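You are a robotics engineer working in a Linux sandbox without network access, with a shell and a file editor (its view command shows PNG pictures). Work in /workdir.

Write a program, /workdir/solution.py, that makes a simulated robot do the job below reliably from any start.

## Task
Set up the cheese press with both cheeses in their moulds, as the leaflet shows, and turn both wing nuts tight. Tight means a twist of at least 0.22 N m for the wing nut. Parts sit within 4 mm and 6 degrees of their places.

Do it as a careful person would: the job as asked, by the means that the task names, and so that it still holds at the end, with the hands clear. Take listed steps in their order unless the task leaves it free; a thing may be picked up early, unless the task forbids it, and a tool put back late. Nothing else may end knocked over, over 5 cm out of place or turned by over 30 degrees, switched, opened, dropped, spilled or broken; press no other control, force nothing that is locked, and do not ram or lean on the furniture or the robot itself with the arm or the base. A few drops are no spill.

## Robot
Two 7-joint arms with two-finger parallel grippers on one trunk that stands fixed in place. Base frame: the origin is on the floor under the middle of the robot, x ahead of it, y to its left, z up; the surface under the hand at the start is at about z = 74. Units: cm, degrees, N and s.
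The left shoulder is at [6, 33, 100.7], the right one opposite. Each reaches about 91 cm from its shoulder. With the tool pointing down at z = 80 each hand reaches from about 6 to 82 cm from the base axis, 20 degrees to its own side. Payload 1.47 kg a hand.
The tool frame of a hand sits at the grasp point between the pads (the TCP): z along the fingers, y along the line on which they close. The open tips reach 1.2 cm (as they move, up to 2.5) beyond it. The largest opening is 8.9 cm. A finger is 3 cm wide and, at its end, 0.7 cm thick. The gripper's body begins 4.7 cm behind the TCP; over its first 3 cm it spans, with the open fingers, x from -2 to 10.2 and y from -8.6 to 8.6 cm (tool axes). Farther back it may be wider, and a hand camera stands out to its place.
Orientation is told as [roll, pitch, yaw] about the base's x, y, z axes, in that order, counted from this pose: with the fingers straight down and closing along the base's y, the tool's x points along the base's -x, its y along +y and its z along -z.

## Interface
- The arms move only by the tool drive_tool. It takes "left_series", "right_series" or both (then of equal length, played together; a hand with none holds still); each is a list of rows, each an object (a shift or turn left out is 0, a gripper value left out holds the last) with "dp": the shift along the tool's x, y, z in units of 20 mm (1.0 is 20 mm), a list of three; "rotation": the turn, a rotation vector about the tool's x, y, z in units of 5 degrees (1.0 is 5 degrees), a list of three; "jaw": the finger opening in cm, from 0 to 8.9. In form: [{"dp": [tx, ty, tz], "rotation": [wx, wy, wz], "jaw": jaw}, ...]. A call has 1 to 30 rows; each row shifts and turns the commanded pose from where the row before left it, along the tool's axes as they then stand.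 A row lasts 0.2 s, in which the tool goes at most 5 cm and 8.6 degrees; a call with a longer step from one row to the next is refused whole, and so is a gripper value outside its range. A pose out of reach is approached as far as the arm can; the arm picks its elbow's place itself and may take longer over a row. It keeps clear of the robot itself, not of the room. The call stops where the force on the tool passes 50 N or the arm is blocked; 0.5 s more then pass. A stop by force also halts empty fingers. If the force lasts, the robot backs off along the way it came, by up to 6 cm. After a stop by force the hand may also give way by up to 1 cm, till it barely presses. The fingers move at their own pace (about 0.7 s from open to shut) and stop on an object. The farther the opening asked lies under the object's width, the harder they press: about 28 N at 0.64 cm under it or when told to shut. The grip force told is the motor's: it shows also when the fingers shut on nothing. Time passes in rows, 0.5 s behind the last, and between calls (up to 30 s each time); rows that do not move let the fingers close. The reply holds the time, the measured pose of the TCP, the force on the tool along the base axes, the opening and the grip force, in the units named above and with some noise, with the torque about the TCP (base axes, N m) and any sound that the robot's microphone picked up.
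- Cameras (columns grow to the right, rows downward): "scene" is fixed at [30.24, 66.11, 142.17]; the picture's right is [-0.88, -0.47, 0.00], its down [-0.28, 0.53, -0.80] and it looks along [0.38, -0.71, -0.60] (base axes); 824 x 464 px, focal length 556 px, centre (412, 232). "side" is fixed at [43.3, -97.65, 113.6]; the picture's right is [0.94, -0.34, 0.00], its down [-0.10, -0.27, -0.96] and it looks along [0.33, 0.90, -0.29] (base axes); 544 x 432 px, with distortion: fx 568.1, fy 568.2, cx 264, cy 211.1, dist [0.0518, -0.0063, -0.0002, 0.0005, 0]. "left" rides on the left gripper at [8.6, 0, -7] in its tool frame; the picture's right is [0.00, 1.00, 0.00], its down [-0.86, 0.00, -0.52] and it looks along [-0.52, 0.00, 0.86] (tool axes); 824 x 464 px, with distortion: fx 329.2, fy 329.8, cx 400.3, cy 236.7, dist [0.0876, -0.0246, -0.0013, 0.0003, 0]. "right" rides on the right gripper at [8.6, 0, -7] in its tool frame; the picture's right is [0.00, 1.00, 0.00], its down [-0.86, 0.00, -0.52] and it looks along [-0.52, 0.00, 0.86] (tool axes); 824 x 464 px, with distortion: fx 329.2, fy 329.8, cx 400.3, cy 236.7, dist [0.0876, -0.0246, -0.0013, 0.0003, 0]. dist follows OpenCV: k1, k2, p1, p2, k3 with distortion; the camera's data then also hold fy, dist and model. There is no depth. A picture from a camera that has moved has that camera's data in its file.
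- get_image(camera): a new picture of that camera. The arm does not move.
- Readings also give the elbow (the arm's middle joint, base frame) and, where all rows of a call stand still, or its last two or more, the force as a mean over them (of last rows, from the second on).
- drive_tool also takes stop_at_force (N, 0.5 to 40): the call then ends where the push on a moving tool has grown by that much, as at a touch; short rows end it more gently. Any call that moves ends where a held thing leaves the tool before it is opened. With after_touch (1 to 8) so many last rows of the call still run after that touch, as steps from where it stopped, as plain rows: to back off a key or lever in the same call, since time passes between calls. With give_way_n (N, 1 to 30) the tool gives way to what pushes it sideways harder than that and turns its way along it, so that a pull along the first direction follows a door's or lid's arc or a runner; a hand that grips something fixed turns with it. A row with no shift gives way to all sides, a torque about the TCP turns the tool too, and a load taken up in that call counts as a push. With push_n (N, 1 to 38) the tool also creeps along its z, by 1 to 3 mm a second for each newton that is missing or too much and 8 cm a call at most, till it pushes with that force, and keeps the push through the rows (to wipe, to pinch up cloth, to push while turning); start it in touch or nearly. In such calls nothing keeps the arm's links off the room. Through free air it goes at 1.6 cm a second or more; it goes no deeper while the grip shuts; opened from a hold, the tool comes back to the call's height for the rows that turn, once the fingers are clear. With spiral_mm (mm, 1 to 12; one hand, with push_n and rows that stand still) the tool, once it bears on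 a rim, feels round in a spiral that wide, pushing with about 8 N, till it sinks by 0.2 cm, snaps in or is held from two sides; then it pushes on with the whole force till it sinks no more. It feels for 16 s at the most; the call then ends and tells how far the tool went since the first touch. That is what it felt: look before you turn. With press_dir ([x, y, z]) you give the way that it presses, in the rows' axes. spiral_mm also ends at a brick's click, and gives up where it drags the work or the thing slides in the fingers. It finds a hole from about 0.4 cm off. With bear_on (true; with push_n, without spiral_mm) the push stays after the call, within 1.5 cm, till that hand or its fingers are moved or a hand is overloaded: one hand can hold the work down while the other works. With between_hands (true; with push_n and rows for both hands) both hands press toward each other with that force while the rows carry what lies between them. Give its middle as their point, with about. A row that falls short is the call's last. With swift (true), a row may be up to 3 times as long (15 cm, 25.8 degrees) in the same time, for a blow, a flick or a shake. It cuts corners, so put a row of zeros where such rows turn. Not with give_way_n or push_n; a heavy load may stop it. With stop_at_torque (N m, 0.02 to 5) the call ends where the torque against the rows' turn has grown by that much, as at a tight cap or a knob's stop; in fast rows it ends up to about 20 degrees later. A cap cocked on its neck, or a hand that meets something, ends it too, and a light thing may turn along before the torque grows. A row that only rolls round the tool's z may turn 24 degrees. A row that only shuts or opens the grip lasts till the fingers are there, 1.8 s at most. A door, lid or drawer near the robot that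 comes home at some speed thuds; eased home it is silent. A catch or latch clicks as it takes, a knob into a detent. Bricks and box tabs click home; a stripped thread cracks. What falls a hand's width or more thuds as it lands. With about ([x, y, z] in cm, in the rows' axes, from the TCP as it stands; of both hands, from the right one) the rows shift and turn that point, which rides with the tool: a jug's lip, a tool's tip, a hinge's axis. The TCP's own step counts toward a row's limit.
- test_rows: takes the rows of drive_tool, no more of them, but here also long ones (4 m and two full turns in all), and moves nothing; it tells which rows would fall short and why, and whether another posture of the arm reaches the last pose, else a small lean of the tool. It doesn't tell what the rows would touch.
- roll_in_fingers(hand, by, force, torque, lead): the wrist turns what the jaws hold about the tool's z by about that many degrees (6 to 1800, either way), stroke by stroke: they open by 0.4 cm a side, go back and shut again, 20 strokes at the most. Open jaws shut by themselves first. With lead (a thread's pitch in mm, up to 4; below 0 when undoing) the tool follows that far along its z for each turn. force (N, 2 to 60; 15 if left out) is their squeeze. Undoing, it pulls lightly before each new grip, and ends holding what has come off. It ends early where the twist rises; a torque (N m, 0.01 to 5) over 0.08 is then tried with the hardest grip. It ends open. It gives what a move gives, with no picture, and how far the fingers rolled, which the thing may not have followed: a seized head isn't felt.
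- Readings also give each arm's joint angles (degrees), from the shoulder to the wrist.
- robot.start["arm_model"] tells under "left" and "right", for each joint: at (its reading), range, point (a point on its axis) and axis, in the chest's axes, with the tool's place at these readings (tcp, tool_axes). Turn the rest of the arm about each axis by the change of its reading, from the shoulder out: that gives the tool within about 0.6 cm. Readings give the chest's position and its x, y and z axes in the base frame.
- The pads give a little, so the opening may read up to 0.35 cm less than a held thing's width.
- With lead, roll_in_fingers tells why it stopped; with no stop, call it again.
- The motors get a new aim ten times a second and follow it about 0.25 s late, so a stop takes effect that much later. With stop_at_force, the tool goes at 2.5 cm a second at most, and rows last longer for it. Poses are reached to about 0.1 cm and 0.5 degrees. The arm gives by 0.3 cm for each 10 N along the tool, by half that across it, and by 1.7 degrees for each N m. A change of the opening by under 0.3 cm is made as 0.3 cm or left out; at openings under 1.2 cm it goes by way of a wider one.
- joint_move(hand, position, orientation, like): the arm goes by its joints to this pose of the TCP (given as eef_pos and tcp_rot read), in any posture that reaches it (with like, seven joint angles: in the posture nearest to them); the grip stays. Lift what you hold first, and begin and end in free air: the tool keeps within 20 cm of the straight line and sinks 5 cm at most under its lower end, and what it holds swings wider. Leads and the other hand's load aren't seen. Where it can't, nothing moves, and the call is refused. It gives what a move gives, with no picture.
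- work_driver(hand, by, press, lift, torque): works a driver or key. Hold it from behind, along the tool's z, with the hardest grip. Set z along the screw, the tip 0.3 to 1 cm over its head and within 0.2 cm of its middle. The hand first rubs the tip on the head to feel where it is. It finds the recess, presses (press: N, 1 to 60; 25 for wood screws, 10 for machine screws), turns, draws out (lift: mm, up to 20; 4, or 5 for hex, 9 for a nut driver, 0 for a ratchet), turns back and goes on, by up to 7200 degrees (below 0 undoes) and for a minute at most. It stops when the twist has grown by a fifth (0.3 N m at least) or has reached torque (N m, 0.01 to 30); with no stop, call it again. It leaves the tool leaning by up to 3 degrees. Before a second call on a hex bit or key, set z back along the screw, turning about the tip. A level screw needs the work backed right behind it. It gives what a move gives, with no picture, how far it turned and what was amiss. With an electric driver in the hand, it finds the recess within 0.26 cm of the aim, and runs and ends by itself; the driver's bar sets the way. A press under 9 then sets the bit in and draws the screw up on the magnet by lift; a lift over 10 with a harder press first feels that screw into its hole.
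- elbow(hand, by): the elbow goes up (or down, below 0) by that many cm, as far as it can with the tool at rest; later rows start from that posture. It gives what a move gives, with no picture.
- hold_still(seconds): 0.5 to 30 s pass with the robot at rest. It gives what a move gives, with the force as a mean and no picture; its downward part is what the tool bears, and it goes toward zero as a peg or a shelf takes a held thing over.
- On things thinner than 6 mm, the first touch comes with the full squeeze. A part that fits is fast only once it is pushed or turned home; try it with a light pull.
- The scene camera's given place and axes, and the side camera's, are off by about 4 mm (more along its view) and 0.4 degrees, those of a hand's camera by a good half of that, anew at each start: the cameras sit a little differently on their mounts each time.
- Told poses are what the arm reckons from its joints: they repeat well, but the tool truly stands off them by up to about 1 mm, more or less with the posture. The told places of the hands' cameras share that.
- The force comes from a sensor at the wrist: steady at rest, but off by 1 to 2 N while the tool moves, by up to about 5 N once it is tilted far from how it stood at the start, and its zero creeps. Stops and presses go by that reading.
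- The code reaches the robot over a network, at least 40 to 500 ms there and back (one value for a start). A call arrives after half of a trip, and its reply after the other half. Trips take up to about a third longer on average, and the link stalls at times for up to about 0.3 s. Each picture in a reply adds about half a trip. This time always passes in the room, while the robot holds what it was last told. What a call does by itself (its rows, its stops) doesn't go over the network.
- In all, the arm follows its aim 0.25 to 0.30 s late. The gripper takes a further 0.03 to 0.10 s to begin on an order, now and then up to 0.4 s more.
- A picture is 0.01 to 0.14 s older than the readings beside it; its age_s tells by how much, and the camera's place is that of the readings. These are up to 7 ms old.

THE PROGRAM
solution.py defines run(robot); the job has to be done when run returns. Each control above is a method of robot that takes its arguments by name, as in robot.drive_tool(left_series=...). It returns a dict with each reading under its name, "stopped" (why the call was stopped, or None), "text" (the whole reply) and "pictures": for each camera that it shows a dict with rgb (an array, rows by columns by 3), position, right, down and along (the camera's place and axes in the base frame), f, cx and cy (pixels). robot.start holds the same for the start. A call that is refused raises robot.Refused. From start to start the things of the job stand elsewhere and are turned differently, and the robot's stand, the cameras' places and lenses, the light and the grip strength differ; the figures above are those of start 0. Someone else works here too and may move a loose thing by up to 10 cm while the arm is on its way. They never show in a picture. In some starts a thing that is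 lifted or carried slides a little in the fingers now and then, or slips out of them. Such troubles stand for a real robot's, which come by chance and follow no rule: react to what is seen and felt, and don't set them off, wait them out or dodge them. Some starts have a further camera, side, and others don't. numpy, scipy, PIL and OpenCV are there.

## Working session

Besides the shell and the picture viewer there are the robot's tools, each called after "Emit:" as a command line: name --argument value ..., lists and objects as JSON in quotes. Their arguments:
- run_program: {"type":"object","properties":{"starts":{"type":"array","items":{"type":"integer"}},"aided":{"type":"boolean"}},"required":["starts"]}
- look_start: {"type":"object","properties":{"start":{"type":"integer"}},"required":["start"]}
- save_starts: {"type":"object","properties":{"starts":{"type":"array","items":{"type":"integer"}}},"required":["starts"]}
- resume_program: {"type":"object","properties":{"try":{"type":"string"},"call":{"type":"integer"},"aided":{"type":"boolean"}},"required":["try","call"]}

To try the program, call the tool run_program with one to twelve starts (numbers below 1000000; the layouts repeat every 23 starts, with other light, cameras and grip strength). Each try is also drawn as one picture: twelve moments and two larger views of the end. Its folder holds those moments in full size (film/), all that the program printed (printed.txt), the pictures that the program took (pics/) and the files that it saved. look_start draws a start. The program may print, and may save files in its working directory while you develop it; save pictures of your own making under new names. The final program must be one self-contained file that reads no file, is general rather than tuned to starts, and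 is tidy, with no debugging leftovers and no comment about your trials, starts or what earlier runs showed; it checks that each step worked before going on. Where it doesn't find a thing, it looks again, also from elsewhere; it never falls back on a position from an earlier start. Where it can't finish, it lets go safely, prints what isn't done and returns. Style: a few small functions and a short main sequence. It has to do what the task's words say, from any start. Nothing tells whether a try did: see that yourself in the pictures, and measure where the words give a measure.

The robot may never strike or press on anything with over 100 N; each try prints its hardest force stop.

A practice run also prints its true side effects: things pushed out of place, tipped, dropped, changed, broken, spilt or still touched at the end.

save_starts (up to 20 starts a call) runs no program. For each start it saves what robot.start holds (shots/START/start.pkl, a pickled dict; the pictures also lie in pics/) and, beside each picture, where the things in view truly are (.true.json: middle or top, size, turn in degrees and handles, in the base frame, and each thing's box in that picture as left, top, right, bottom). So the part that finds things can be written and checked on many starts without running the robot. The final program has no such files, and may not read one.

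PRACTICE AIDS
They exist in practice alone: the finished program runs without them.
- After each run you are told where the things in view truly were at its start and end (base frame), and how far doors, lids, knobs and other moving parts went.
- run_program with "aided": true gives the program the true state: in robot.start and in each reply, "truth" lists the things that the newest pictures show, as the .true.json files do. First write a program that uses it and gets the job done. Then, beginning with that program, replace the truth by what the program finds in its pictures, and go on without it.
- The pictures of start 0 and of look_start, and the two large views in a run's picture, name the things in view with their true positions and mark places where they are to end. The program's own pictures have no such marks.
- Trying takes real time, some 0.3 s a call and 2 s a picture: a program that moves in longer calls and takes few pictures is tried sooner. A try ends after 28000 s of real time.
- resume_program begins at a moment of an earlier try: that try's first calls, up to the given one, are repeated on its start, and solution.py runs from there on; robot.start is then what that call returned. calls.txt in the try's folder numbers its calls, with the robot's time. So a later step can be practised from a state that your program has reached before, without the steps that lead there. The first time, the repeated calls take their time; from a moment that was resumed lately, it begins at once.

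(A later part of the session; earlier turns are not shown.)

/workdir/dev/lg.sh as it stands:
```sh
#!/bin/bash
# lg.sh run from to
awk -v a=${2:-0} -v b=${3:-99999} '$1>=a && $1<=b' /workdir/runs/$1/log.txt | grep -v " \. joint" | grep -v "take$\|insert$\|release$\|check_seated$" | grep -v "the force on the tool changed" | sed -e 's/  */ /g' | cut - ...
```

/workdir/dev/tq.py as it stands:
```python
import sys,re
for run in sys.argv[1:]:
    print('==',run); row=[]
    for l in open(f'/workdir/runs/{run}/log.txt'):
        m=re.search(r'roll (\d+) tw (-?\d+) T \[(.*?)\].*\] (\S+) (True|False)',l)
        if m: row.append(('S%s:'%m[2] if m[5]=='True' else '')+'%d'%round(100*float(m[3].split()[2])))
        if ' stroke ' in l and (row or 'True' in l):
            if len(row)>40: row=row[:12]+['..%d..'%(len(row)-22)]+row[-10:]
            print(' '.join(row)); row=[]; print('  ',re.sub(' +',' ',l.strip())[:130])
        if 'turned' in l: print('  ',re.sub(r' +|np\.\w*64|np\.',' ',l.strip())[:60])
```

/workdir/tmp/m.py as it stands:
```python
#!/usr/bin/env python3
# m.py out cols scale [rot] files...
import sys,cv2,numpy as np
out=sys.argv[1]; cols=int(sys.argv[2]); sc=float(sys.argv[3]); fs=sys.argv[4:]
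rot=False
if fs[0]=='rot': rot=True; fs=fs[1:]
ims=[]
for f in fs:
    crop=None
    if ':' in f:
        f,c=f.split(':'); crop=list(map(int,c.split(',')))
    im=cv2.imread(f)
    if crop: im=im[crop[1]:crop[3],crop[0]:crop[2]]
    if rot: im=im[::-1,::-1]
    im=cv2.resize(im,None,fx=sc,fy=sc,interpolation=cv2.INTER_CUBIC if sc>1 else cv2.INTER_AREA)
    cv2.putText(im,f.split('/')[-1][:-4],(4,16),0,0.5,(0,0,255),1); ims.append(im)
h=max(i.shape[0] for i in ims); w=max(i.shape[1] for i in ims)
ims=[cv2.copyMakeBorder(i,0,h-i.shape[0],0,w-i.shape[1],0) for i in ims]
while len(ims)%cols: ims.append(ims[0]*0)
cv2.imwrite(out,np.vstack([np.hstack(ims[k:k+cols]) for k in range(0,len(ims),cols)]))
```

Emit:
run_program --starts '[2,3,4,6,7,8,9,10,11,13,14,15]' --aided true

```text
start 2: the program did not end by itself; ended at 60 s after 27 calls; force stops 0; side effects: none; picture: runs/020_start2/film.png
truly, at the start (base frame, cm): press bed middle [68.2, -3.8, 82.4], turned -90.0 degrees; drain board middle [49.5, -6.8, 76.8], turned -78.0 degrees; cheese mould middle [73.7, 17.2, 77.7], turned -90.0 degrees; small round cheese middle [63.2, 17.2, 76.7], turned -90.0 degrees; follower middle [77.0, -21.7, 77.3], turned 97.0 degrees; cheese mould middle [72.7, 33.5, 77.7], turned -141.0 degrees; small round cheese middle [75.7, 24.6, 76.7], turned 94.0 degrees; follower middle [64.1, -23.8, 77.3], turned -90.0 degrees; press bar middle [75.6, -34.9, 75.7], turned -154.0 degrees; wing nut middle [55.6, 12.3, 75.8], turned 72.0 degrees; wing nut middle [54.0, -20.0, 75.8], turned 77.0 degrees; cheese press parts board middle [64.7, -3.8, 74.4], turned -90.0 degrees
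truly, at the end (base frame, cm): press bed middle [68.2, -3.8, 82.4], turned -90.0 degrees; drain board middle [49.5, -6.8, 76.8], turned -78.0 degrees; cheese mould middle [73.7, 17.2, 77.7], turned -90.0 degrees; small round cheese middle [63.2, 17.2, 76.7], turned -90.0 degrees; follower middle [77.0, -21.7, 77.3], turned 97.0 degrees; cheese mould middle [72.7, 33.5, 77.7], turned -141.0 degrees; small round cheese middle [75.7, 24.6, 76.7], turned 94.0 degrees; follower middle [64.1, -23.8, 77.3], turned -90.0 degrees; press bar middle [75.6, -34.9, 75.7], turned -154.0 degrees; wing nut middle [55.6, 12.3, 75.8], turned 72.0 degrees; wing nut middle [54.0, -20.0, 75.8], turned 77.0 degrees; cheese press parts board middle [64.7, -3.8, 74.4], turned -90.0 degrees; cheese press leaflet middle [92.7, -4.5, 87.3], turned -90.0 degrees; sponge middle [58.5, -70.5, 89.6]

start 3: the program ran to its end; ended at 760 s after 310 calls; force stops 0; side effects: none; picture: runs/020_start3/film.png
truly, at the start (base frame, cm): press bed middle [62.2, -10.4, 82.4], turned -92.0 degrees; drain board middle [45.4, -3.7, 76.8], turned -155.0 degrees; cheese mould middle [69.8, 10.6, 77.7], turned 77.0 degrees; small round cheese middle [61.5, 8.0, 76.7], turned 90.0 degrees; follower middle [69.3, -30.3, 77.3], turned -71.0 degrees; cheese mould middle [78.2, 22.3, 77.4], turned 149.0 degrees; small round cheese middle [61.0, 19.9, 76.7], turned 76.0 degrees; follower middle [57.5, -30.3, 77.3], turned -92.0 degrees; press bar middle [63.5, -46.9, 75.7], turned -32.0 degrees; wing nut middle [52.7, 13.7, 75.8], turned -122.0 degrees; wing nut middle [49.8, -31.5, 75.8], turned 102.0 degrees; cheese press parts board middle [58.7, -10.3, 74.4], turned -92.0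 degrees
truly, at the end (base frame, cm): press bed middle [62.2, -10.4, 82.4], turned -92.0 degrees; drain board middle [62.2, -10.4, 79.5], turned 88.0 degrees; cheese mould middle [62.1, -15.2, 81.4], turned 14.0 degrees; small round cheese middle [62.4, -5.6, 80.4], turned 104.0 degrees; follower middle [73.3, -19.1, 76.8], turned -77.0 degrees; cheese mould middle [62.4, -5.6, 81.4], turned 32.0 degrees; small round cheese middle [62.0, -15.2, 80.4], turned 133.0 degrees; follower middle [62.4, -5.6, 84.6], turned -52.0 degrees; press bar middle [63.5, -46.9, 75.7], turned -32.0 degrees; wing nut middle [52.8, 13.9, 75.8], turned -122.0 degrees; wing nut middle [49.8, -31.7, 75.8], turned 102.0 degrees; sponge middle [53.5, -75.5, 89.6]
127 heard: thud
127 trouble insert the mould slipped out of the fingers
127 search mould
144 trouble take the mould lies otherwise than it seemed
156 trouble take the mould lies otherwise than it seemed
237 trouble take the follower slipped out of the fingers
237 search follower
254 trouble insert the follower slipped out of the fingers
254 search follower
266 trouble shove the follower can't be got at
272 trouble shove the follower can't be got at
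278 trouble shove the follower can't be got at
284 trouble shove the follower can't be got at
290 trouble shove the follower can't be got at
296 trouble shove the follower can't be got at
302 trouble shove the follower can't be got at
308 trouble shove the follower can't be got at
Stopped because the follower can't be got at. Not done: the right follower, the bar, the right wing nut, the left wing nut, tightening the wing nuts.
calls 310 sim 760.2 real 1968

start 4: the program ran to its end; ended at 797 s after 336 calls; force stops 0; side effects: none; picture: runs/020_start4/film.png
truly, at the start (base frame, cm): press bed middle [62.7, -9.8, 82.4], turned -89.0 degrees; drain board middle [45.0, -5.5, 76.8], turned 17.0 degrees; cheese mould middle [67.2, 10.0, 77.7], turned -56.0 degrees; small round cheese middle [58.4, 10.8, 76.7], turned -73.0 degrees; follower middle [70.1, -29.8, 77.3], turned -35.0 degrees; cheese mould middle [75.1, 21.4, 77.7], turned -95.0 degrees; small round cheese middle [66.8, 28.2, 76.7], turned 14.0 degrees; follower middle [59.1, -29.9, 77.3], turned -89.0 degrees; press bar middle [59.0, -49.0, 75.7], turned 134.0 degrees; wing nut middle [46.4, 17.4, 75.8], turned -147.0 degrees; wing nut middle [40.7, -33.2, 74.9], turned -148.0 degrees; cheese press parts board middle [59.2, -9.8, 74.4], turned -89.0 degrees
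truly, at the end (base frame, cm): press bed middle [62.7, -9.8, 82.4], turned -89.0 degrees; drain board middle [62.8, -9.7, 79.5], turned -89.0 degrees; cheese mould middle [63.0, -14.5, 81.4], turned -93.0 degrees; small round cheese middle [62.9, -14.6, 80.4], turned -7.0 degrees; follower middle [63.0, -14.4, 84.6], turned -49.0 degrees; cheese mould middle [62.7, -5.0, 81.4], turned 2.0 degrees; small round cheese middle [62.7, -4.9, 80.4], turned 34.0 degrees; follower middle [62.7, -5.1, 84.6], turned -72.0 degrees; press bar middle [62.8, -9.7, 87.8], turned -89.0 degrees; wing nut middle [46.6, 17.5, 75.8], turned -147.0 degrees; wing nut middle [40.7, -33.2, 74.9], turned -148.0 degrees; sponge middle [53.5, -75.5, 89.6]
125 heard: thud
125 trouble insert the mould slipped out of the fingers
125 search mould
185 heard: thud
185 trouble insert the follower slipped out of the fingers
185 search follower
223 heard: thud
223 trouble insert the bar slipped out of the fingers
223 search bar
240 heard: thud
240 trouble insert the bar slipped out of the fingers
240 search bar
280 trouble shove the wing nut can't be got at
286 trouble shove the wing nut can't be got at
292 trouble shove the wing nut can't be got at
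298 trouble shove the wing nut can't be got at
304 trouble shove the wing nut can't be got at
310 trouble shove the wing nut can't be got at
316 trouble shove the wing nut can't be got at
322 trouble shove the wing nut can't be got at
328 trouble shove the wing nut can't be got at
334 trouble shove the wing nut can't be got at
Stopped because the wing nut can't be got at. Not done: the right wing nut, the left wing nut, tightening the wing nuts.
calls 336 sim 797.3 real 2159

start 6: the program did not end by itself; ended at 88 s after 27 calls; force stops 0; side effects: none; picture: runs/020_start6/film.png
truly, at the start (base frame, cm): press bed middle [69.0, 5.5, 82.4], turned -90.0 degrees; drain board middle [50.7, -2.8, 76.8], turned 167.0 degrees; cheese mould middle [74.5, 26.5, 77.7], turned -90.0 degrees; small round cheese middle [64.0, 26.5, 76.7], turned -90.0 degrees; follower middle [74.5, -14.5, 77.3], turned -90.0 degrees; cheese mould middle [83.9, 33.8, 77.4], turned -36.0 degrees; small round cheese middle [73.2, 39.3, 76.7], turned 158.0 degrees; follower middle [63.2, -15.6, 77.3], turned 126.0 degrees; press bar middle [69.5, -26.7, 75.7], turned -8.0 degrees; wing nut middle [52.1, 15.9, 75.8], turned -59.0 degrees; wing nut middle [49.1, -14.6, 75.8], turned -24.0 degrees; cheese press parts board middle [65.5, 5.5, 74.4], turned -90.0 degrees
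truly, at the end (base frame, cm): press bed middle [69.0, 5.5, 82.4], turned -90.0 degrees; drain board middle [50.7, -2.8, 76.8], turned 167.0 degrees; cheese mould middle [74.5, 26.5, 77.7], turned -90.0 degrees; small round cheese middle [64.0, 26.5, 76.7], turned -90.0 degrees; follower middle [74.5, -14.5, 77.3], turned -90.0 degrees; cheese mould middle [83.9, 33.8, 77.4], turned -36.0 degrees; small round cheese middle [73.2, 39.3, 76.7], turned 158.0 degrees; follower middle [63.2, -15.6, 77.3], turned 126.0 degrees; press bar middle [69.5, -26.7, 75.7], turned -8.0 degrees; wing nut middle [52.1, 15.9, 75.8], turned -59.0 degrees; wing nut middle [49.1, -14.6, 75.8], turned -24.0 degrees; cheese press parts board middle [65.5, 5.5, 74.4], turned -90.0 degrees; cheese press leaflet middle [92.7, 5.5, 87.3], turned -90.0 degrees; coffee bean beaker middle [44.0, -70.0, 92.0], turned 90.0 degrees; sponge middle [58.5, -60.5, 89.6]

start 7: the program ran to its end; ended at 1768 s after 691 calls; force stops 0; side effects: none; picture: runs/020_start7/film.png
truly, at the start (base frame, cm): press bed middle [64.0, 0.5, 82.4], turned -90.0 degrees; drain board middle [45.3, 0.4, 76.8], turned 37.0 degrees; cheese mould middle [69.5, 21.5, 77.7], turned -90.0 degrees; small round cheese middle [59.8, 18.8, 76.7], turned 29.0 degrees; follower middle [69.5, -19.5, 77.3], turned -90.0 degrees; cheese mould middle [76.5, 34.0, 77.7], turned 71.0 degrees; small round cheese middle [61.5, 33.1, 76.7], turned -128.0 degrees; follower middle [60.0, -19.5, 77.3], turned -90.0 degrees; press bar middle [61.9, -28.3, 75.7], turned 9.0 degrees; wing nut middle [52.6, 25.5, 75.8], turned -164.0 degrees; wing nut middle [40.4, -12.9, 74.9], turned -179.0 degrees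; cheese press parts board middle [60.5, 0.5, 74.4], turned -90.0 degrees
truly, at the end (base frame, cm): press bed middle [64.0, 0.5, 82.4], turned -90.0 degrees; drain board middle [64.0, 0.5, 79.5], turned -90.0 degrees; cheese mould middle [64.1, -4.3, 81.4], turned -154.0 degrees; small round cheese middle [64.1, 5.3, 80.4], turned 31.0 degrees; follower middle [64.1, -4.3, 84.6], turned -104.0 degrees; cheese mould middle [64.1, 5.4, 81.4], turned 127.0 degrees; small round cheese middle [64.1, -4.3, 80.4], turned -85.0 degrees; follower middle [64.2, 5.4, 84.6], turned -74.0 degrees; press bar middle [64.1, 0.6, 87.8], turned 90.0 degrees; wing nut middle [64.1, 12.1, 89.9], turned 26.0 degrees; wing nut middle [63.9, -11.1, 89.7], turned -8.0 degrees; sponge middle [53.5, -65.5, 89.6]; coffee bean beaker middle [39.0, -75.0, 92.0], turned 90.0 degrees
231 trouble take the wing nut lies otherwise than it seemed
calls 691 sim 1768.2 real 4032

start 8: the program ran to its end; ended at 2304 s after 1102 calls; force stops 0; side effects: none; picture: runs/020_start8/film.png
truly, at the start (base frame, cm): press bed middle [63.1, 4.0, 82.4], turned -91.0 degrees; drain board middle [45.6, 5.3, 76.8], turned -2.0 degrees; cheese mould middle [73.0, 25.2, 77.7], turned 2.0 degrees; small round cheese middle [57.8, 23.9, 76.7], turned 89.0 degrees; follower middle [68.4, -16.1, 77.3], turned -91.0 degrees; cheese mould middle [69.2, 40.3, 77.7], turned 98.0 degrees; small round cheese middle [60.0, 40.6, 76.7], turned -144.0 degrees; follower middle [60.9, -16.5, 77.3], turned -87.0 degrees; press bar middle [59.8, -33.6, 75.7], turned 150.0 degrees; wing nut middle [53.7, 40.4, 75.8], turned -117.0 degrees; wing nut middle [54.6, -13.4, 75.8], turned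 -3.0 degrees; cheese press parts board middle [59.6, 4.1, 74.4], turned -91.0 degrees
truly, at the end (base frame, cm): press bed middle [63.1, 4.1, 82.4], turned -91.0 degrees; drain board middle [63.2, 4.0, 79.5], turned 89.0 degrees; cheese mould middle [63.4, 8.8, 81.4], turned 55.0 degrees; small round cheese middle [63.1, -0.7, 80.4], turned 134.0 degrees; follower middle [63.2, -0.5, 84.6], turned -107.0 degrees; cheese mould middle [63.1, -0.6, 81.5], turned 35.0 degrees; small round cheese middle [63.3, 8.8, 80.4], turned 114.0 degrees; follower middle [63.5, 8.8, 84.6], turned -72.0 degrees; press bar middle [63.2, 4.0, 87.8], turned -92.0 degrees; wing nut middle [63.4, 15.7, 89.8], turned -104.0 degrees; wing nut middle [62.8, -7.5, 89.7], turned 16.0 degrees; sponge middle [53.5, -60.5, 89.6]; coffee bean beaker middle [39.0, -70.0, 92.0], turned 90.0 degrees
calls 1102 sim 2304.4 real 5856

start 9: the program ran to its end; ended at 1669 s after 626 calls; force stops 0; side effects: none; picture: runs/020_start9/film.png
truly, at the start (base frame, cm): press bed middle [63.6, -8.9, 82.4], turned -89.0 degrees; drain board middle [46.4, -10.2, 76.8], turned 72.0 degrees; cheese mould middle [65.9, 9.5, 77.7], turned -172.0 degrees; small round cheese middle [58.3, 12.0, 76.7], turned -89.0 degrees; follower middle [69.3, -28.9, 77.3], turned -89.0 degrees; cheese mould middle [74.6, 22.1, 77.7], turned 178.0 degrees; small round cheese middle [57.6, 27.6, 76.7], turned 98.0 degrees; follower middle [59.8, -29.0, 77.3], turned -89.0 degrees; press bar middle [61.7, -43.1, 75.7], turned 173.0 degrees; wing nut middle [40.3, 14.9, 74.9], turned 179.0 degrees; wing nut middle [45.3, -24.2, 75.8], turned -112.0 degrees; cheese press parts board middle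 [60.1, -9.0, 74.4], turned -89.0 degrees
truly, at the end (base frame, cm): press bed middle [63.5, -9.0, 82.4], turned -90.0 degrees; drain board middle [63.5, -8.9, 79.5], turned 90.0 degrees; cheese mould middle [63.6, -13.8, 81.4], turned 173.0 degrees; small round cheese middle [63.6, -4.1, 80.4], turned -119.0 degrees; follower middle [63.7, -13.8, 84.6], turned -103.0 degrees; cheese mould middle [63.6, -4.1, 81.4], turned -126.0 degrees; small round cheese middle [63.5, -13.8, 80.4], turned 160.0 degrees; follower middle [63.7, -4.2, 84.6], turned -73.0 degrees; press bar middle [63.6, -8.9, 87.8], turned -90.0 degrees; wing nut middle [63.5, 2.6, 89.8], turned -118.0 degrees; wing nut middle [63.6, -20.6, 89.8], turned -129.0 degrees; sponge middle [53.5, -75.5, 89.6]
235 trouble take the wing nut lies otherwise than it seemed
calls 626 sim 1669.3 real 3774

start 10: the program ran to its end; ended at 1836 s after 690 calls; force stops 0; side effects: none; picture: runs/020_start10/film.png
truly, at the start (base frame, cm): press bed middle [63.1, -0.1, 82.4], turned -90.0 degrees; drain board middle [47.8, 27.3, 76.8], turned -79.0 degrees; cheese mould middle [68.5, 20.9, 77.7], turned -90.0 degrees; small round cheese middle [58.0, 20.8, 76.7], turned -90.0 degrees; follower middle [71.1, -18.6, 77.3], turned -62.0 degrees; cheese mould middle [74.0, 38.3, 77.7], turned -68.0 degrees; small round cheese middle [65.8, 35.1, 76.7], turned 178.0 degrees; follower middle [59.2, -20.1, 77.3], turned -90.0 degrees; press bar middle [64.3, -34.5, 75.7], turned -163.0 degrees; wing nut middle [41.3, -9.7, 74.9], turned 135.0 degrees; wing nut middle [42.8, -22.0, 75.8], turned -31.0 degrees; cheese press parts board middle [59.6, -0.1, 74.4], turned -90.0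 degrees; sponge middle [53.5, -65.5, 89.6]
truly, at the end (base frame, cm): press bed middle [63.0, -0.1, 82.4], turned -90.0 degrees; drain board middle [63.0, -0.2, 79.5], turned -90.0 degrees; cheese mould middle [63.0, -5.0, 81.4], turned -138.0 degrees; small round cheese middle [63.0, -5.0, 80.4], turned -91.0 degrees; follower middle [63.1, -5.0, 84.6], turned -75.0 degrees; cheese mould middle [63.1, 4.6, 81.4], turned -9.0 degrees; small round cheese middle [63.0, 4.6, 80.4], turned 81.0 degrees; follower middle [63.1, 4.6, 84.6], turned -57.0 degrees; press bar middle [63.0, -0.2, 87.8], turned -90.0 degrees; wing nut middle [63.0, 11.5, 89.8], turned -158.0 degrees; wing nut middle [62.9, -11.7, 89.8], turned 51.0 degrees; sponge middle [53.5, -65.5, 89.6]; coffee bean beaker middle [39.0, -75.0, 92.0], turned 90.0 degrees
230 trouble take the wing nut lies otherwise than it seemed
calls 690 sim 1836.1 real 4158

start 11: the program ran to its end; ended at 3120 s after 1243 calls; force stops 0; side effects: none; picture: runs/020_start11/film.png
truly, at the start (base frame, cm): press bed middle [61.1, -3.6, 82.4], turned -84.0 degrees; drain board middle [44.3, -6.5, 76.8], turned 120.0 degrees; cheese mould middle [72.7, 16.0, 77.7], turned 136.0 degrees; small round cheese middle [59.0, 16.5, 76.7], turned -90.0 degrees; follower middle [69.5, -24.5, 77.3], turned -90.0 degrees; cheese mould middle [75.5, 26.5, 77.7], turned -49.0 degrees; small round cheese middle [61.0, 32.3, 76.7], turned -54.0 degrees; follower middle [61.6, -25.4, 77.3], turned -160.0 degrees; press bar middle [67.1, -37.6, 75.7], turned 165.0 degrees; wing nut middle [45.6, 9.2, 75.8], turned -119.0 degrees; wing nut middle [46.3, -22.8, 75.8], turned -104.0 degrees; cheese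 press parts board middle [60.5, -4.5, 74.4], turned -90.0 degrees
truly, at the end (base frame, cm): press bed middle [61.1, -3.5, 82.4], turned -85.0 degrees; drain board middle [61.2, -3.5, 79.5], turned 95.0 degrees; cheese mould middle [61.7, -8.3, 81.4], turned 79.0 degrees; small round cheese middle [60.8, 1.3, 80.4], turned -116.0 degrees; follower middle [61.8, -8.3, 84.6], turned -95.0 degrees; cheese mould middle [60.8, 1.2, 81.4], turned 16.0 degrees; small round cheese middle [61.7, -8.3, 80.4], turned -3.0 degrees; follower middle [60.8, 1.3, 84.6], turned -140.0 degrees; press bar middle [61.2, -3.5, 87.8], turned -85.0 degrees; wing nut middle [60.1, 8.0, 89.8], turned -111.0 degrees; wing nut middle [62.2, -15.1, 89.8], turned -149.0 degrees; sponge middle [53.5, -70.5, 89.6]; coffee bean beaker middle [39.0, -80.0, 92.0], turned 90.0 degrees
192 heard: thud
192 trouble insert the bar slipped out of the fingers
192 search bar
242 trouble set_down the wing nut slipped out of the fingers
242 search wing nut
289 trouble take the wing nut slipped out of the fingers
289 search wing nut
316 trouble take the fingers did not close on the wing nut as they should
316 search wing nut
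360 heard: thud
360 trouble set_down the wing nut slipped out of the fingers
360 search wing nut
400 trouble take the wing nut lies otherwise than it seemed
calls 1243 sim 3120.0 real 7429

start 13: the program ran to its end; ended at 2179 s after 1019 calls; force stops 0; side effects: none; picture: runs/020_start13/film.png
truly, at the start (base frame, cm): press bed middle [69.0, 0.5, 82.4], turned -90.0 degrees; drain board middle [51.3, 6.5, 76.8], turned 89.0 degrees; cheese mould middle [74.5, 21.5, 77.7], turned -90.0 degrees; small round cheese middle [64.0, 21.5, 76.7], turned -90.0 degrees; follower middle [74.5, -19.5, 77.3], turned -90.0 degrees; cheese mould middle [72.7, 35.1, 77.7], turned -48.0 degrees; small round cheese middle [81.2, 37.1, 76.7], turned -2.0 degrees; follower middle [66.0, -18.1, 77.3], turned 175.0 degrees; press bar middle [74.1, -29.3, 75.7], turned -10.0 degrees; wing nut middle [46.3, 18.8, 74.9], turned -124.0 degrees; wing nut middle [53.4, -23.8, 75.8], turned 82.0 degrees; coffee bean beaker middle [44.0, -75.0, 92.0], turned 90.0 degrees; sponge middle [58.5, -65.5, 89.6]; cheese press parts board middle [65.5, 0.5, 74.4], turned -90.0 degrees
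truly, at the end (base frame, cm): press bed middle [69.0, 0.6, 82.4], turned -91.0 degrees; drain board middle [69.0, 0.6, 79.5], turned 89.0 degrees; cheese mould middle [69.0, 5.4, 81.4], turned -18.0 degrees; small round cheese middle [68.9, -4.2, 80.4], turned -91.0 degrees; follower middle [69.1, -4.2, 84.6], turned -104.0 degrees; cheese mould middle [69.0, -4.2, 81.4], turned -121.0 degrees; small round cheese middle [69.0, 5.4, 80.4], turned -126.0 degrees; follower middle [69.0, 5.4, 84.6], turned -175.0 degrees; press bar middle [69.0, 0.6, 87.8], turned 89.0 degrees; wing nut middle [69.1, 12.2, 89.8], turned -164.0 degrees; wing nut middle [68.8, -11.0, 89.8], turned -108.0 degrees; sponge middle [58.5, -65.5, 89.6]; coffee bean beaker middle [44.0, -75.0, 92.0], turned 90.0 degrees
calls 1019 sim 2179.0 real 5308

start 14: the program ran to its end; ended at 1543 s after 572 calls; force stops 0; side effects: none; picture: runs/020_start14/film.png
truly, at the start (base frame, cm): press bed middle [67.1, -3.4, 82.4], turned -103.0 degrees; drain board middle [43.8, -13.2, 76.8], turned 166.0 degrees; cheese mould middle [69.5, 16.5, 77.7], turned -90.0 degrees; small round cheese middle [59.0, 16.5, 76.7], turned -90.0 degrees; follower middle [69.5, -24.5, 77.3], turned -90.0 degrees; cheese mould middle [77.0, 30.2, 77.7], turned -142.0 degrees; small round cheese middle [61.4, 28.6, 76.7], turned -177.0 degrees; follower middle [58.3, -22.5, 77.3], turned 94.0 degrees; press bar middle [59.3, -42.6, 75.7], turned 103.0 degrees; wing nut middle [51.9, 2.8, 75.8], turned 148.0 degrees; wing nut middle [48.5, -2.8, 75.8], turned -179.0 degrees; cheese press parts board middle [60.5, -4.5, 74.4], turned -90.0 degrees
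truly, at the end (base frame, cm): press bed middle [67.1, -3.4, 82.4], turned -103.0 degrees; drain board middle [67.2, -3.3, 79.5], turned 77.0 degrees; cheese mould middle [66.1, -8.0, 81.4], turned -150.0 degrees; small round cheese middle [66.2, -7.9, 80.4], turned -45.0 degrees; follower middle [66.2, -7.9, 84.6], turned -116.0 degrees; cheese mould middle [68.3, 1.4, 81.4], turned -98.0 degrees; small round cheese middle [68.3, 1.3, 80.4], turned 111.0 degrees; follower middle [68.3, 1.4, 84.6], turned 91.0 degrees; press bar middle [67.2, -3.4, 87.9], turned -103.0 degrees; wing nut middle [69.7, 7.9, 90.2], turned -122.0 degrees; wing nut middle [64.5, -14.7, 89.6], turned -142.0 degrees; sponge middle [53.5, -70.5, 89.6]
284 trouble take the wing nut is not where it was
284 search wing nut
calls 572 sim 1542.5 real 3416

start 15: the program ran to its end; ended at 731 s after 292 calls; force stops 0; side effects: cp nut1 is still touched; picture: runs/020_start15/film.png
truly, at the start (base frame, cm): press bed middle [69.0, -9.5, 82.4], turned -90.0 degrees; drain board middle [53.5, -13.2, 76.8], turned 97.0 degrees; cheese mould middle [74.5, 11.5, 77.7], turned -90.0 degrees; small round cheese middle [64.0, 11.5, 76.7], turned -90.0 degrees; follower middle [73.8, -28.3, 77.3], turned -49.0 degrees; cheese mould middle [81.8, 20.5, 77.7], turned 94.0 degrees; small round cheese middle [65.5, 19.2, 76.7], turned 80.0 degrees; follower middle [65.0, -29.5, 77.3], turned -90.0 degrees; press bar middle [69.1, -38.3, 75.7], turned 0.0 degrees; wing nut middle [47.9, 10.4, 75.0], turned 82.0 degrees; wing nut middle [44.8, -20.7, 74.9], turned -9.0 degrees
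truly, at the end (base frame, cm): press bed middle [69.0, -9.5, 82.4], turned -90.0 degrees; drain board middle [69.1, -9.5, 79.5], turned 90.0 degrees; cheese mould middle [69.1, -14.3, 81.4], turned -145.0 degrees; small round cheese middle [69.1, -4.6, 80.4], turned -106.0 degrees; follower middle [69.2, -14.3, 84.6], turned -81.0 degrees; cheese mould middle [69.1, -4.7, 81.4], turned 153.0 degrees; small round cheese middle [69.1, -14.2, 80.4], turned 138.0 degrees; follower middle [69.1, -4.6, 84.6], turned -57.0 degrees; press bar middle [69.0, -9.6, 87.8], turned 90.0 degrees; wing nut middle [47.9, 10.4, 75.0], turned 82.0 degrees; wing nut middle [60.8, -23.8, 102.4], turned -50.0 degrees; cheese press parts board middle [65.5, -9.5, 74.4], turned -90.0 degrees; cheese press leaflet middle [93.1, -11.1, 87.3], turned -89.0 degrees
267 trouble feel the wing nut slipped out of the fingers
267 search wing nut
_NEAREST)[0] > 1e4 - reach
           ~~~~~~^^^^^^^^^^^^^^^^^^^^^^^^^^^^^^^^^^^^^^^^^^^^^^^^^^^^^^^^^^^
  File "solution.py", line 345, in sample
    return cv2.remap(image, pixels.astype(np.float32), None, method)
           ~~~~~~~~~^^^^^^^^^^^^^^^^^^^^^^^^^^^^^^^^^^^^^^^^^^^^^^^^
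cv2.error: OpenCV(4.12.0) /io/opencv/modules/imgproc/src/imgwarp.cpp:1713: error: (-215:Assertion failed) dst.cols < SHRT_MAX && dst.rows < SHRT_MAX && src.cols < SHRT_MAX && src.rows < SHRT_MAX in function 'remap'


calls 292 sim 730.6 real 2015
```

```bash
cd /workdir; for k in 2 6; do echo "-- $k"; tail -c 600 runs/020_start$k/printed.txt; tail -3 runs/020_start$k/calls.txt | cut -c1-200; tail -4 runs/020_start$k/log.txt | cut -c1-160; done; python3 dev/tq.py 020_start7 020_start8 020_start9 020_start14 | cut -c1-170
```

```text
-- 2
25 55.0 s get_image
26 59.5 s joint_move
27 59.6 s get_image
  18    31  candidate bed [68.49 -4.1  74.9 ] y90.1 t0.0 s0.48 err [ 0.29 -0.3   0.05] yaw 0.1 tilt 0
  18    31  candidate drain board [49.62 -7.16 74.9 ] y101.7 t0.0 s0.60 err [ 0.12 -0.36  0.  ] yaw -0.3 tilt 0
-- 6
25 83.3 s get_image
26 87.5 s joint_move
27 87.5 s get_image
  18    31  candidate bed [69.27  5.48 74.9 ] y90.0 t0.0 s0.55 err [ 0.27 -0.02  0.05] yaw 0.0 tilt 0
  18    31  candidate drain board [51.02 -2.94 74.59] y166.9 t0.8 s0.58 err [ 0.3  -0.12 -0.31] yaw -0.1 tilt 0
  27    88  refit bed [69.    5.37 74.9 ] y89.9 t0.0 s0.55 err [ 0.   -0.13  0.05] yaw -0.1 tilt 0
  27    88  refit drain board [50.67 -2.88 74.9 ] y166.8 t0.0 s0.80 err [-0.03 -0.08 -0.  ] yaw -0.2 tilt 0
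== 020_start7
   380 925 turned ( False_,  (0.5842947188182137))
S2:5 9 11 1 S-25:1 0 S-38:0 S-40:0 S-45:0 S-48:0 S-50:0 S-51:1 S-53:0 S-53:0 S-55:0 S-57:0 S-58:75
   459 1178 stroke r z 89.70 yaw -9 True [(90.0, -102.0), (89.7, -9.0), ([64.1, 0.6, 87.8], 1)]
   460 1179 turned ( True_,  (0.7527633054792915))
S67:16 S60:-1 11 12 16 14 S28:-1 -1 -2 12 12 S-7:0 ..123.. S-107:21 S-108:20 S-108:20 S-108:19 S-109:21 S-109:19 S-109:20 S-110:20 S-110:19 S-111:21
   615 1570 stroke l z 89.83 yaw 78 False [(89.9, 78.0), (89.7, -7.0), ([64.1, 0.6, 87.8], 0)]
-1 1 S65:-1 S62:-2 S58:0 S55:-1 S51:0 S50:-2 S47:-1 S44:-1 S45:4 S44:0 S44:-2 S42:-1 S40:-1 S38:-1 S36:0 S34:-1 S32:-1 S29:-1 S29:0 S28:-1 S26:-1 S26:-2 S24:-2 S23:-1 S22
   654 1692 stroke l z 89.82 yaw 24 True [(89.9, 26.0), (89.7, -7.0), ([64.1, 0.6, 87.8], 0)]
   655 1694 turned ( True_,  (0.08127555048466206))
3 3 S-58:2 S-58:3 S-58:2 S-59:2 S-59:2 S-59:3 S-58:3 S-58:2 S-59:3 S-59:3 S-59:2 S-59:2 S-59:3 S-59:3 S-59:3 S-58:3 S-59:1 S-59:3 S-59:3 S-58:84
   688 1762 stroke r z 89.70 yaw -9 True [(89.9, 26.0), (89.7, -8.0), ([64.1, 0.6, 87.8], 0)]
   689 1764 turned ( True_,  (0.0007687717511686287))
== 020_start8
   351 859 turned ( False_,  (0.6400142140374356))
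S32:4 10 12 4 13 18 S-9:17 S-10:17 S-11:17 S-12:18 S-13:18 S-14:18 ..118.. S-39:21 S-39:22 S-39:22 S-39:22 S-40:21 S-40:22 S-40:22 S-40:23 S-40:22 S-39:80
   553 1287 stroke r z 89.70 yaw 13 True [(89.9, 76.0), (89.7, 14.0), ([63.1, 4.0, 87.8], 0)]
   554 1292 turned ( True_,  (0.7400170017112515))
S61:0 12 14 14 19 S30:28 S26:5 S24:-1 S21:0 25 S13:20 S13:20 ..488.. S-109:24 S-109:24 S-110:24 S-110:24 S-110:24 S-110:24 S-110:23 S-110:23 S-110:23 S-110:22
   1074 2223 stroke l z 89.80 yaw -99 False [(89.8, -97.0), (89.7, 15.0), ([63.2, 4.0, 87.8], 0)]
1 10 S68:1 S63:2 S62:79
   1083 2255 stroke l z 89.80 yaw -107 True [(89.8, -104.0), (89.7, 16.0), ([63.2, 4.0, 87.8], 0)]
   1084 2257 turned ( True_,  (0.06346268627994789))
1 0 S-39:0 S-40:89
   1099 2298 stroke r z 89.70 yaw 12 True [(89.8, -104.0), (89.7, 16.0), ([63.2, 4.0, 87.8], 0)]
   1100 2300 turned ( True_,  (0.0011072796880711167))
== 020_start9
   377 956 turned ( False_,  (0.6445561445933379))
S46:2 8 0 13 17 S12:-1 S10:42
   450 1204 stroke r z 89.44 yaw -130 True [(89.9, 67.0), (89.7, -129.0), ([63.5, -8.9, 87.8], 0)]
   451 1206 turned ( True_,  (0.727456799610664))
S62:10 6 0 0 1 0 0 1 0 6 1 16 ..100.. S-108:22 S-108:21 S-108:22 S-109:21 S-109:22 S-109:22 S-109:23 S-110:22 S-110:22 S-110:22
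   583 1559 stroke l z 89.80 yaw -110 False [(89.8, -108.0), (89.8, -128.0), ([63.6, -8.9, 87.8], 0)]
1 3 S68:1 S66:31 S65:7 S65:31 S64:0 S62:1 S62:13 S62:0 S61:8 S61:7 S61:4 S59:0 S60:0 S58:-1 S58:0 S57:0 S56:0 S56:0 S56:40
   608 1623 stroke l z 89.80 yaw -124 True [(89.8, -118.0), (89.8, -128.0), ([63.6, -8.9, 87.8], 0)]
   609 1625 turned ( True_,  (0.06598136234487129))
0 0 S9:82
   623 1663 stroke r z 89.44 yaw -130 True [(89.8, -118.0), (89.8, -129.0), ([63.6, -8.9, 87.8], 0)]
   624 1665 turned ( True_,  (0.0006845095687992853))
== 020_start14
   347 892 turned ( False_,  (0.3294261866253123))
S-53:5 14 15 20 22 26 S-94:22 S-100:23 S-102:24 S-104:24 S-106:23 S-109:24 S-110:24
   430 1193 stroke r z 89.45 yaw -65 False [(90.2, -108.0), (89.6, -64.0), ([67.2, -3.4, 87.9], 1)]
4 4 S67:3 S65:3 S64:3 S62:3 S61:3 S59:2 S57:2 S56:3 S55:4 S54:4 ..55.. S7:1 S6:2 S6:2 S5:1 S5:2 S5:9 S5:3 S3:1 S2:1 S3:74
   511 1393 stroke r z 89.43 yaw -132 True [(90.2, -106.0), (89.6, -130.0), ([67.2, -3.4, 87.9], 1)]
   512 1394 turned ( True_,  (0.8486165518462769))
S64:1 S59:-1 S58:1 S55:0 S53:0 S52:-1 S50:62
   529 1440 stroke l z 89.85 yaw -123 True [(90.2, -123.0), (89.6, -130.0), ([67.2, -3.4, 87.9], 1)]
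   530 1442 turned ( True_,  (0.0060078695116914105))
3 3 S1:3 S1:35 S1:3 S0:3 S-1:14 S-1:3 S-2:2 S-3:2 S-4:3 S-4:3 S-5:2 S-5:1 S-6:3 S-6:5 S-7:3 S-7:3 S-8:2 S-8:4 S-9:2 S-9:3 S-10:2 S-10:5 S-12:3 S-12:4 S-12:5 S-13:64
   569 1537 stroke r z 89.42 yaw -147 True [(90.2, -122.0), (89.6, -142.0), ([67.2, -3.4, 87.9], 1)]
   570 1539 turned ( True_,  (0.0060326861547252975))
```

```bash
cd /workdir; free -m; cat /sys/fs/cgroup/memory.max /sys/fs/cgroup/memory.events /sys/fs/cgroup/memory.peak 2>/dev/null; du -sh runs; df -h /workdir | tail -1; dev/lg.sh 020_start15 205 275
```

```text
               total        used        free      shared  buff/cache   available
Mem:            3984         276        3788          13          88        3708
Swap:              0           0           0
1.7G	runs
/dev/vda        252G  3.3G   78G   4% /
 208 535 refit wing nut [ 44.97 -19.53 74.9 ] y-9.1 t90.2 s0.90 err [-0.02 -0.01 -0. ] yaw -0.1 tilt 90
 208 535 shove
 217 560 plan None
 217 560 inspect
 224 576 refit wing nut [ 42.49 -23.79 75.43] y-30.6 t120.2 s0.90 err [-0.03 0.01 0.03] yaw -0.6 tilt 120
 231 594 refit wing nut [ 42.58 -23.78 75.5 ] y-30.4 t122.4 s0.91 err [0.07 0.05 0.05] yaw -0.4 tilt 120
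 234 601 feel left 0.49 None
 237 607 set_down
 242 624 feel left 1.46 wing nut [ 56.83 -29.1 75.76] y63.6 t88.4 s0.91 err [-0. 0.07 -0. ] yaw 0.6 tilt 91
 244 627 plan None
 244 627 inspect
 250 638 refit wing nut [ 57.03 -28.86 75.8 ] y63.8 t88.6 s0.83 err [0.11 0.02 0.03] yaw -0.2 tilt 90
 256 651 refit wing nut [ 56.96 -28.85 75.86] y64.1 t91.7 s0.90 err [0.03 0.02 0.02] yaw 0.1 tilt 90
 259 658 feel left 0.49 None
 262 664 set_down
 267 682 TROUBLE in feel the wing nut slipped out of the fingers
 267 682 recover
 267 682 search wing nut
 274 694 refit wing nut [ 56.89 -29.64 75.31] y18.5 t23.8 s0.00 err [ 4.56 9.56 -21.49] yaw -45.5 tilt 28
 274 694 candidate wing nut [ 69.08 -18.54 77.24] y0.6 t8.7 s0.47 err [ 16.49 20.88 -19.47] yaw -63.4 tilt 28
```

```bash
cd /workdir; dev/lg.sh 020_start3 225 267; echo; dev/lg.sh 020_start4 272 281
```

```text
 227 594 refit follower [62.4 -5.49 82.2 ] y44.4 t0.0 s0.71 err [0. 0.11 0. ] yaw 0.0 tilt 0
 227 594 refit mould [62.34 -5.5 78.6 ] y-33.7 t0.0 s0.81 err [-0.06 0.1 0. ] yaw 0.0 tilt 0
 227 594 == follower -1
 227 594 plan ('right', array([ 69.31, -30.31, 74.9 ]), (20, 0, 255))
 233 608 refit follower [ 69.33 -30.29 74.9 ] y0.8 t0.0 s0.70 err [0.03 0.01 0. ] yaw 0.0 tilt 0
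 237 614 . drive r {} [68.81, -30.3, 84.08] gap 0.0 22.5 F [-0.4, -0.1, 0.2] T [0.01, -0.04, 0.0] stopped in row 5 (right hand): the held thing left the tool; the command
 237 616 TROUBLE in take the follower slipped out of the fingers
 237 616 recover
 237 616 search follower
 244 629 refit follower [ 69.66 -30.27 74.91] y-0.7 t1.5 s0.73 err [-0.09 0.09 0.01] yaw 0.0 tilt 0
 244 629 candidate follower [ 69.67 -30.28 74.88] y1.3 t1.5 s0.73 err [-0.09 0.09 -0.02] yaw 0.0 tilt 0
 244 629 == follower -1
 244 629 plan ('right', array([ 69.66, -30.27, 74.91]), (20, 0, 255))
 249 642 refit follower [ 69.67 -30.29 74.9 ] y0.7 t0.0 s0.72 err [-0.03 0.11 0. ] yaw 0.0 tilt 0
 254 651 . drive r {} [69.05, -30.36, 93.44] gap 0.0 22.4 F [0.1, -0.1, -0.1] T [0.01, 0.01, -0.01] stopped in row 5 (right hand): the held thing left the tool; the comma
 254 653 TROUBLE in insert the follower slipped out of the fingers
 254 653 recover
 254 653 search follower
 261 665 refit follower [ 69.23 -29.9 88.22] y1.3 t0.1 s0.06 err [ -4.06 -10.8 13.82] yaw 0.0 tilt 110
 261 665 candidate follower [ 75.64 -19.18 77.3 ] y-96.9 t109.3 s0.82 err [ 0.09 0.18 -0.29] yaw 0.0 tilt 110
 261 665 == follower -1
 261 665 plan None
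 261 665 inspect
 266 677 refit follower [ 75.51 -19.3 77.67] y-98.7 t110.1 s0.76 err [-0.03 0.07 0.05] yaw 0.0 tilt 110
 266 677 shove
 266 677 TROUBLE in shove the follower can't be got at
 266 677 recover
 266 677 == follower -1
 266 677 plan None
 266 677 inspect

 273 674 refit bar [62.81 -9.87 87. ] y-88.9 t0.0 s0.86 err [ 0.01 -0.17 0. ] yaw 0.1 tilt 0
 273 674 refit bed [62.8 -9.94 74.9 ] y91.3 t0.0 s0.53 err [ 0.1 -0.14 0.05] yaw 0.3 tilt 0
 273 674 == wing nut -1
 273 674 plan None
 273 674 inspect
 280 690 refit wing nut [ 41.32 -34.22 74.94] y-147.7 t91.8 s0.92 err [-0.02 -0. -0. ] yaw 0.3 tilt 90
 280 690 shove
 280 690 TROUBLE in shove the wing nut can't be got at
 280 690 recover
 280 690 == wing nut -1
 280 690 plan None
 280 690 inspect
```

```bash
cd /workdir; dmesg 2>/dev/null | grep -i "oom\|killed" | tail -5; ps aux --sort=-rss | head -4 | cut -c1-150; python3 tmp/m.py tmp/a.png 2 0.5 runs/020_start3/v0266.jpg runs/020_start4/v0280.jpg runs/020_start15/v0256.jpg $(ls runs/020_start15/pics/*.png | tail -1); ls runs/020_start15/pics | tail -4
```

```text
USER       PID %CPU %MEM    VSZ   RSS TTY      STAT START   TIME COMMAND
root         1  0.6  0.3  65656 13600 ?        S<Ll 10:59   2:22 /process_api --firecracker-init --addr 0.0.0.0:2024 --max-ws-buffer-size 32768 --bloc
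agent    19583  0.0  0.1   7112  4236 ?        R    17:26   0:00 ps aux --sort=-rss
332_right.json
332_right.png
334_right.json
334_right.png
```

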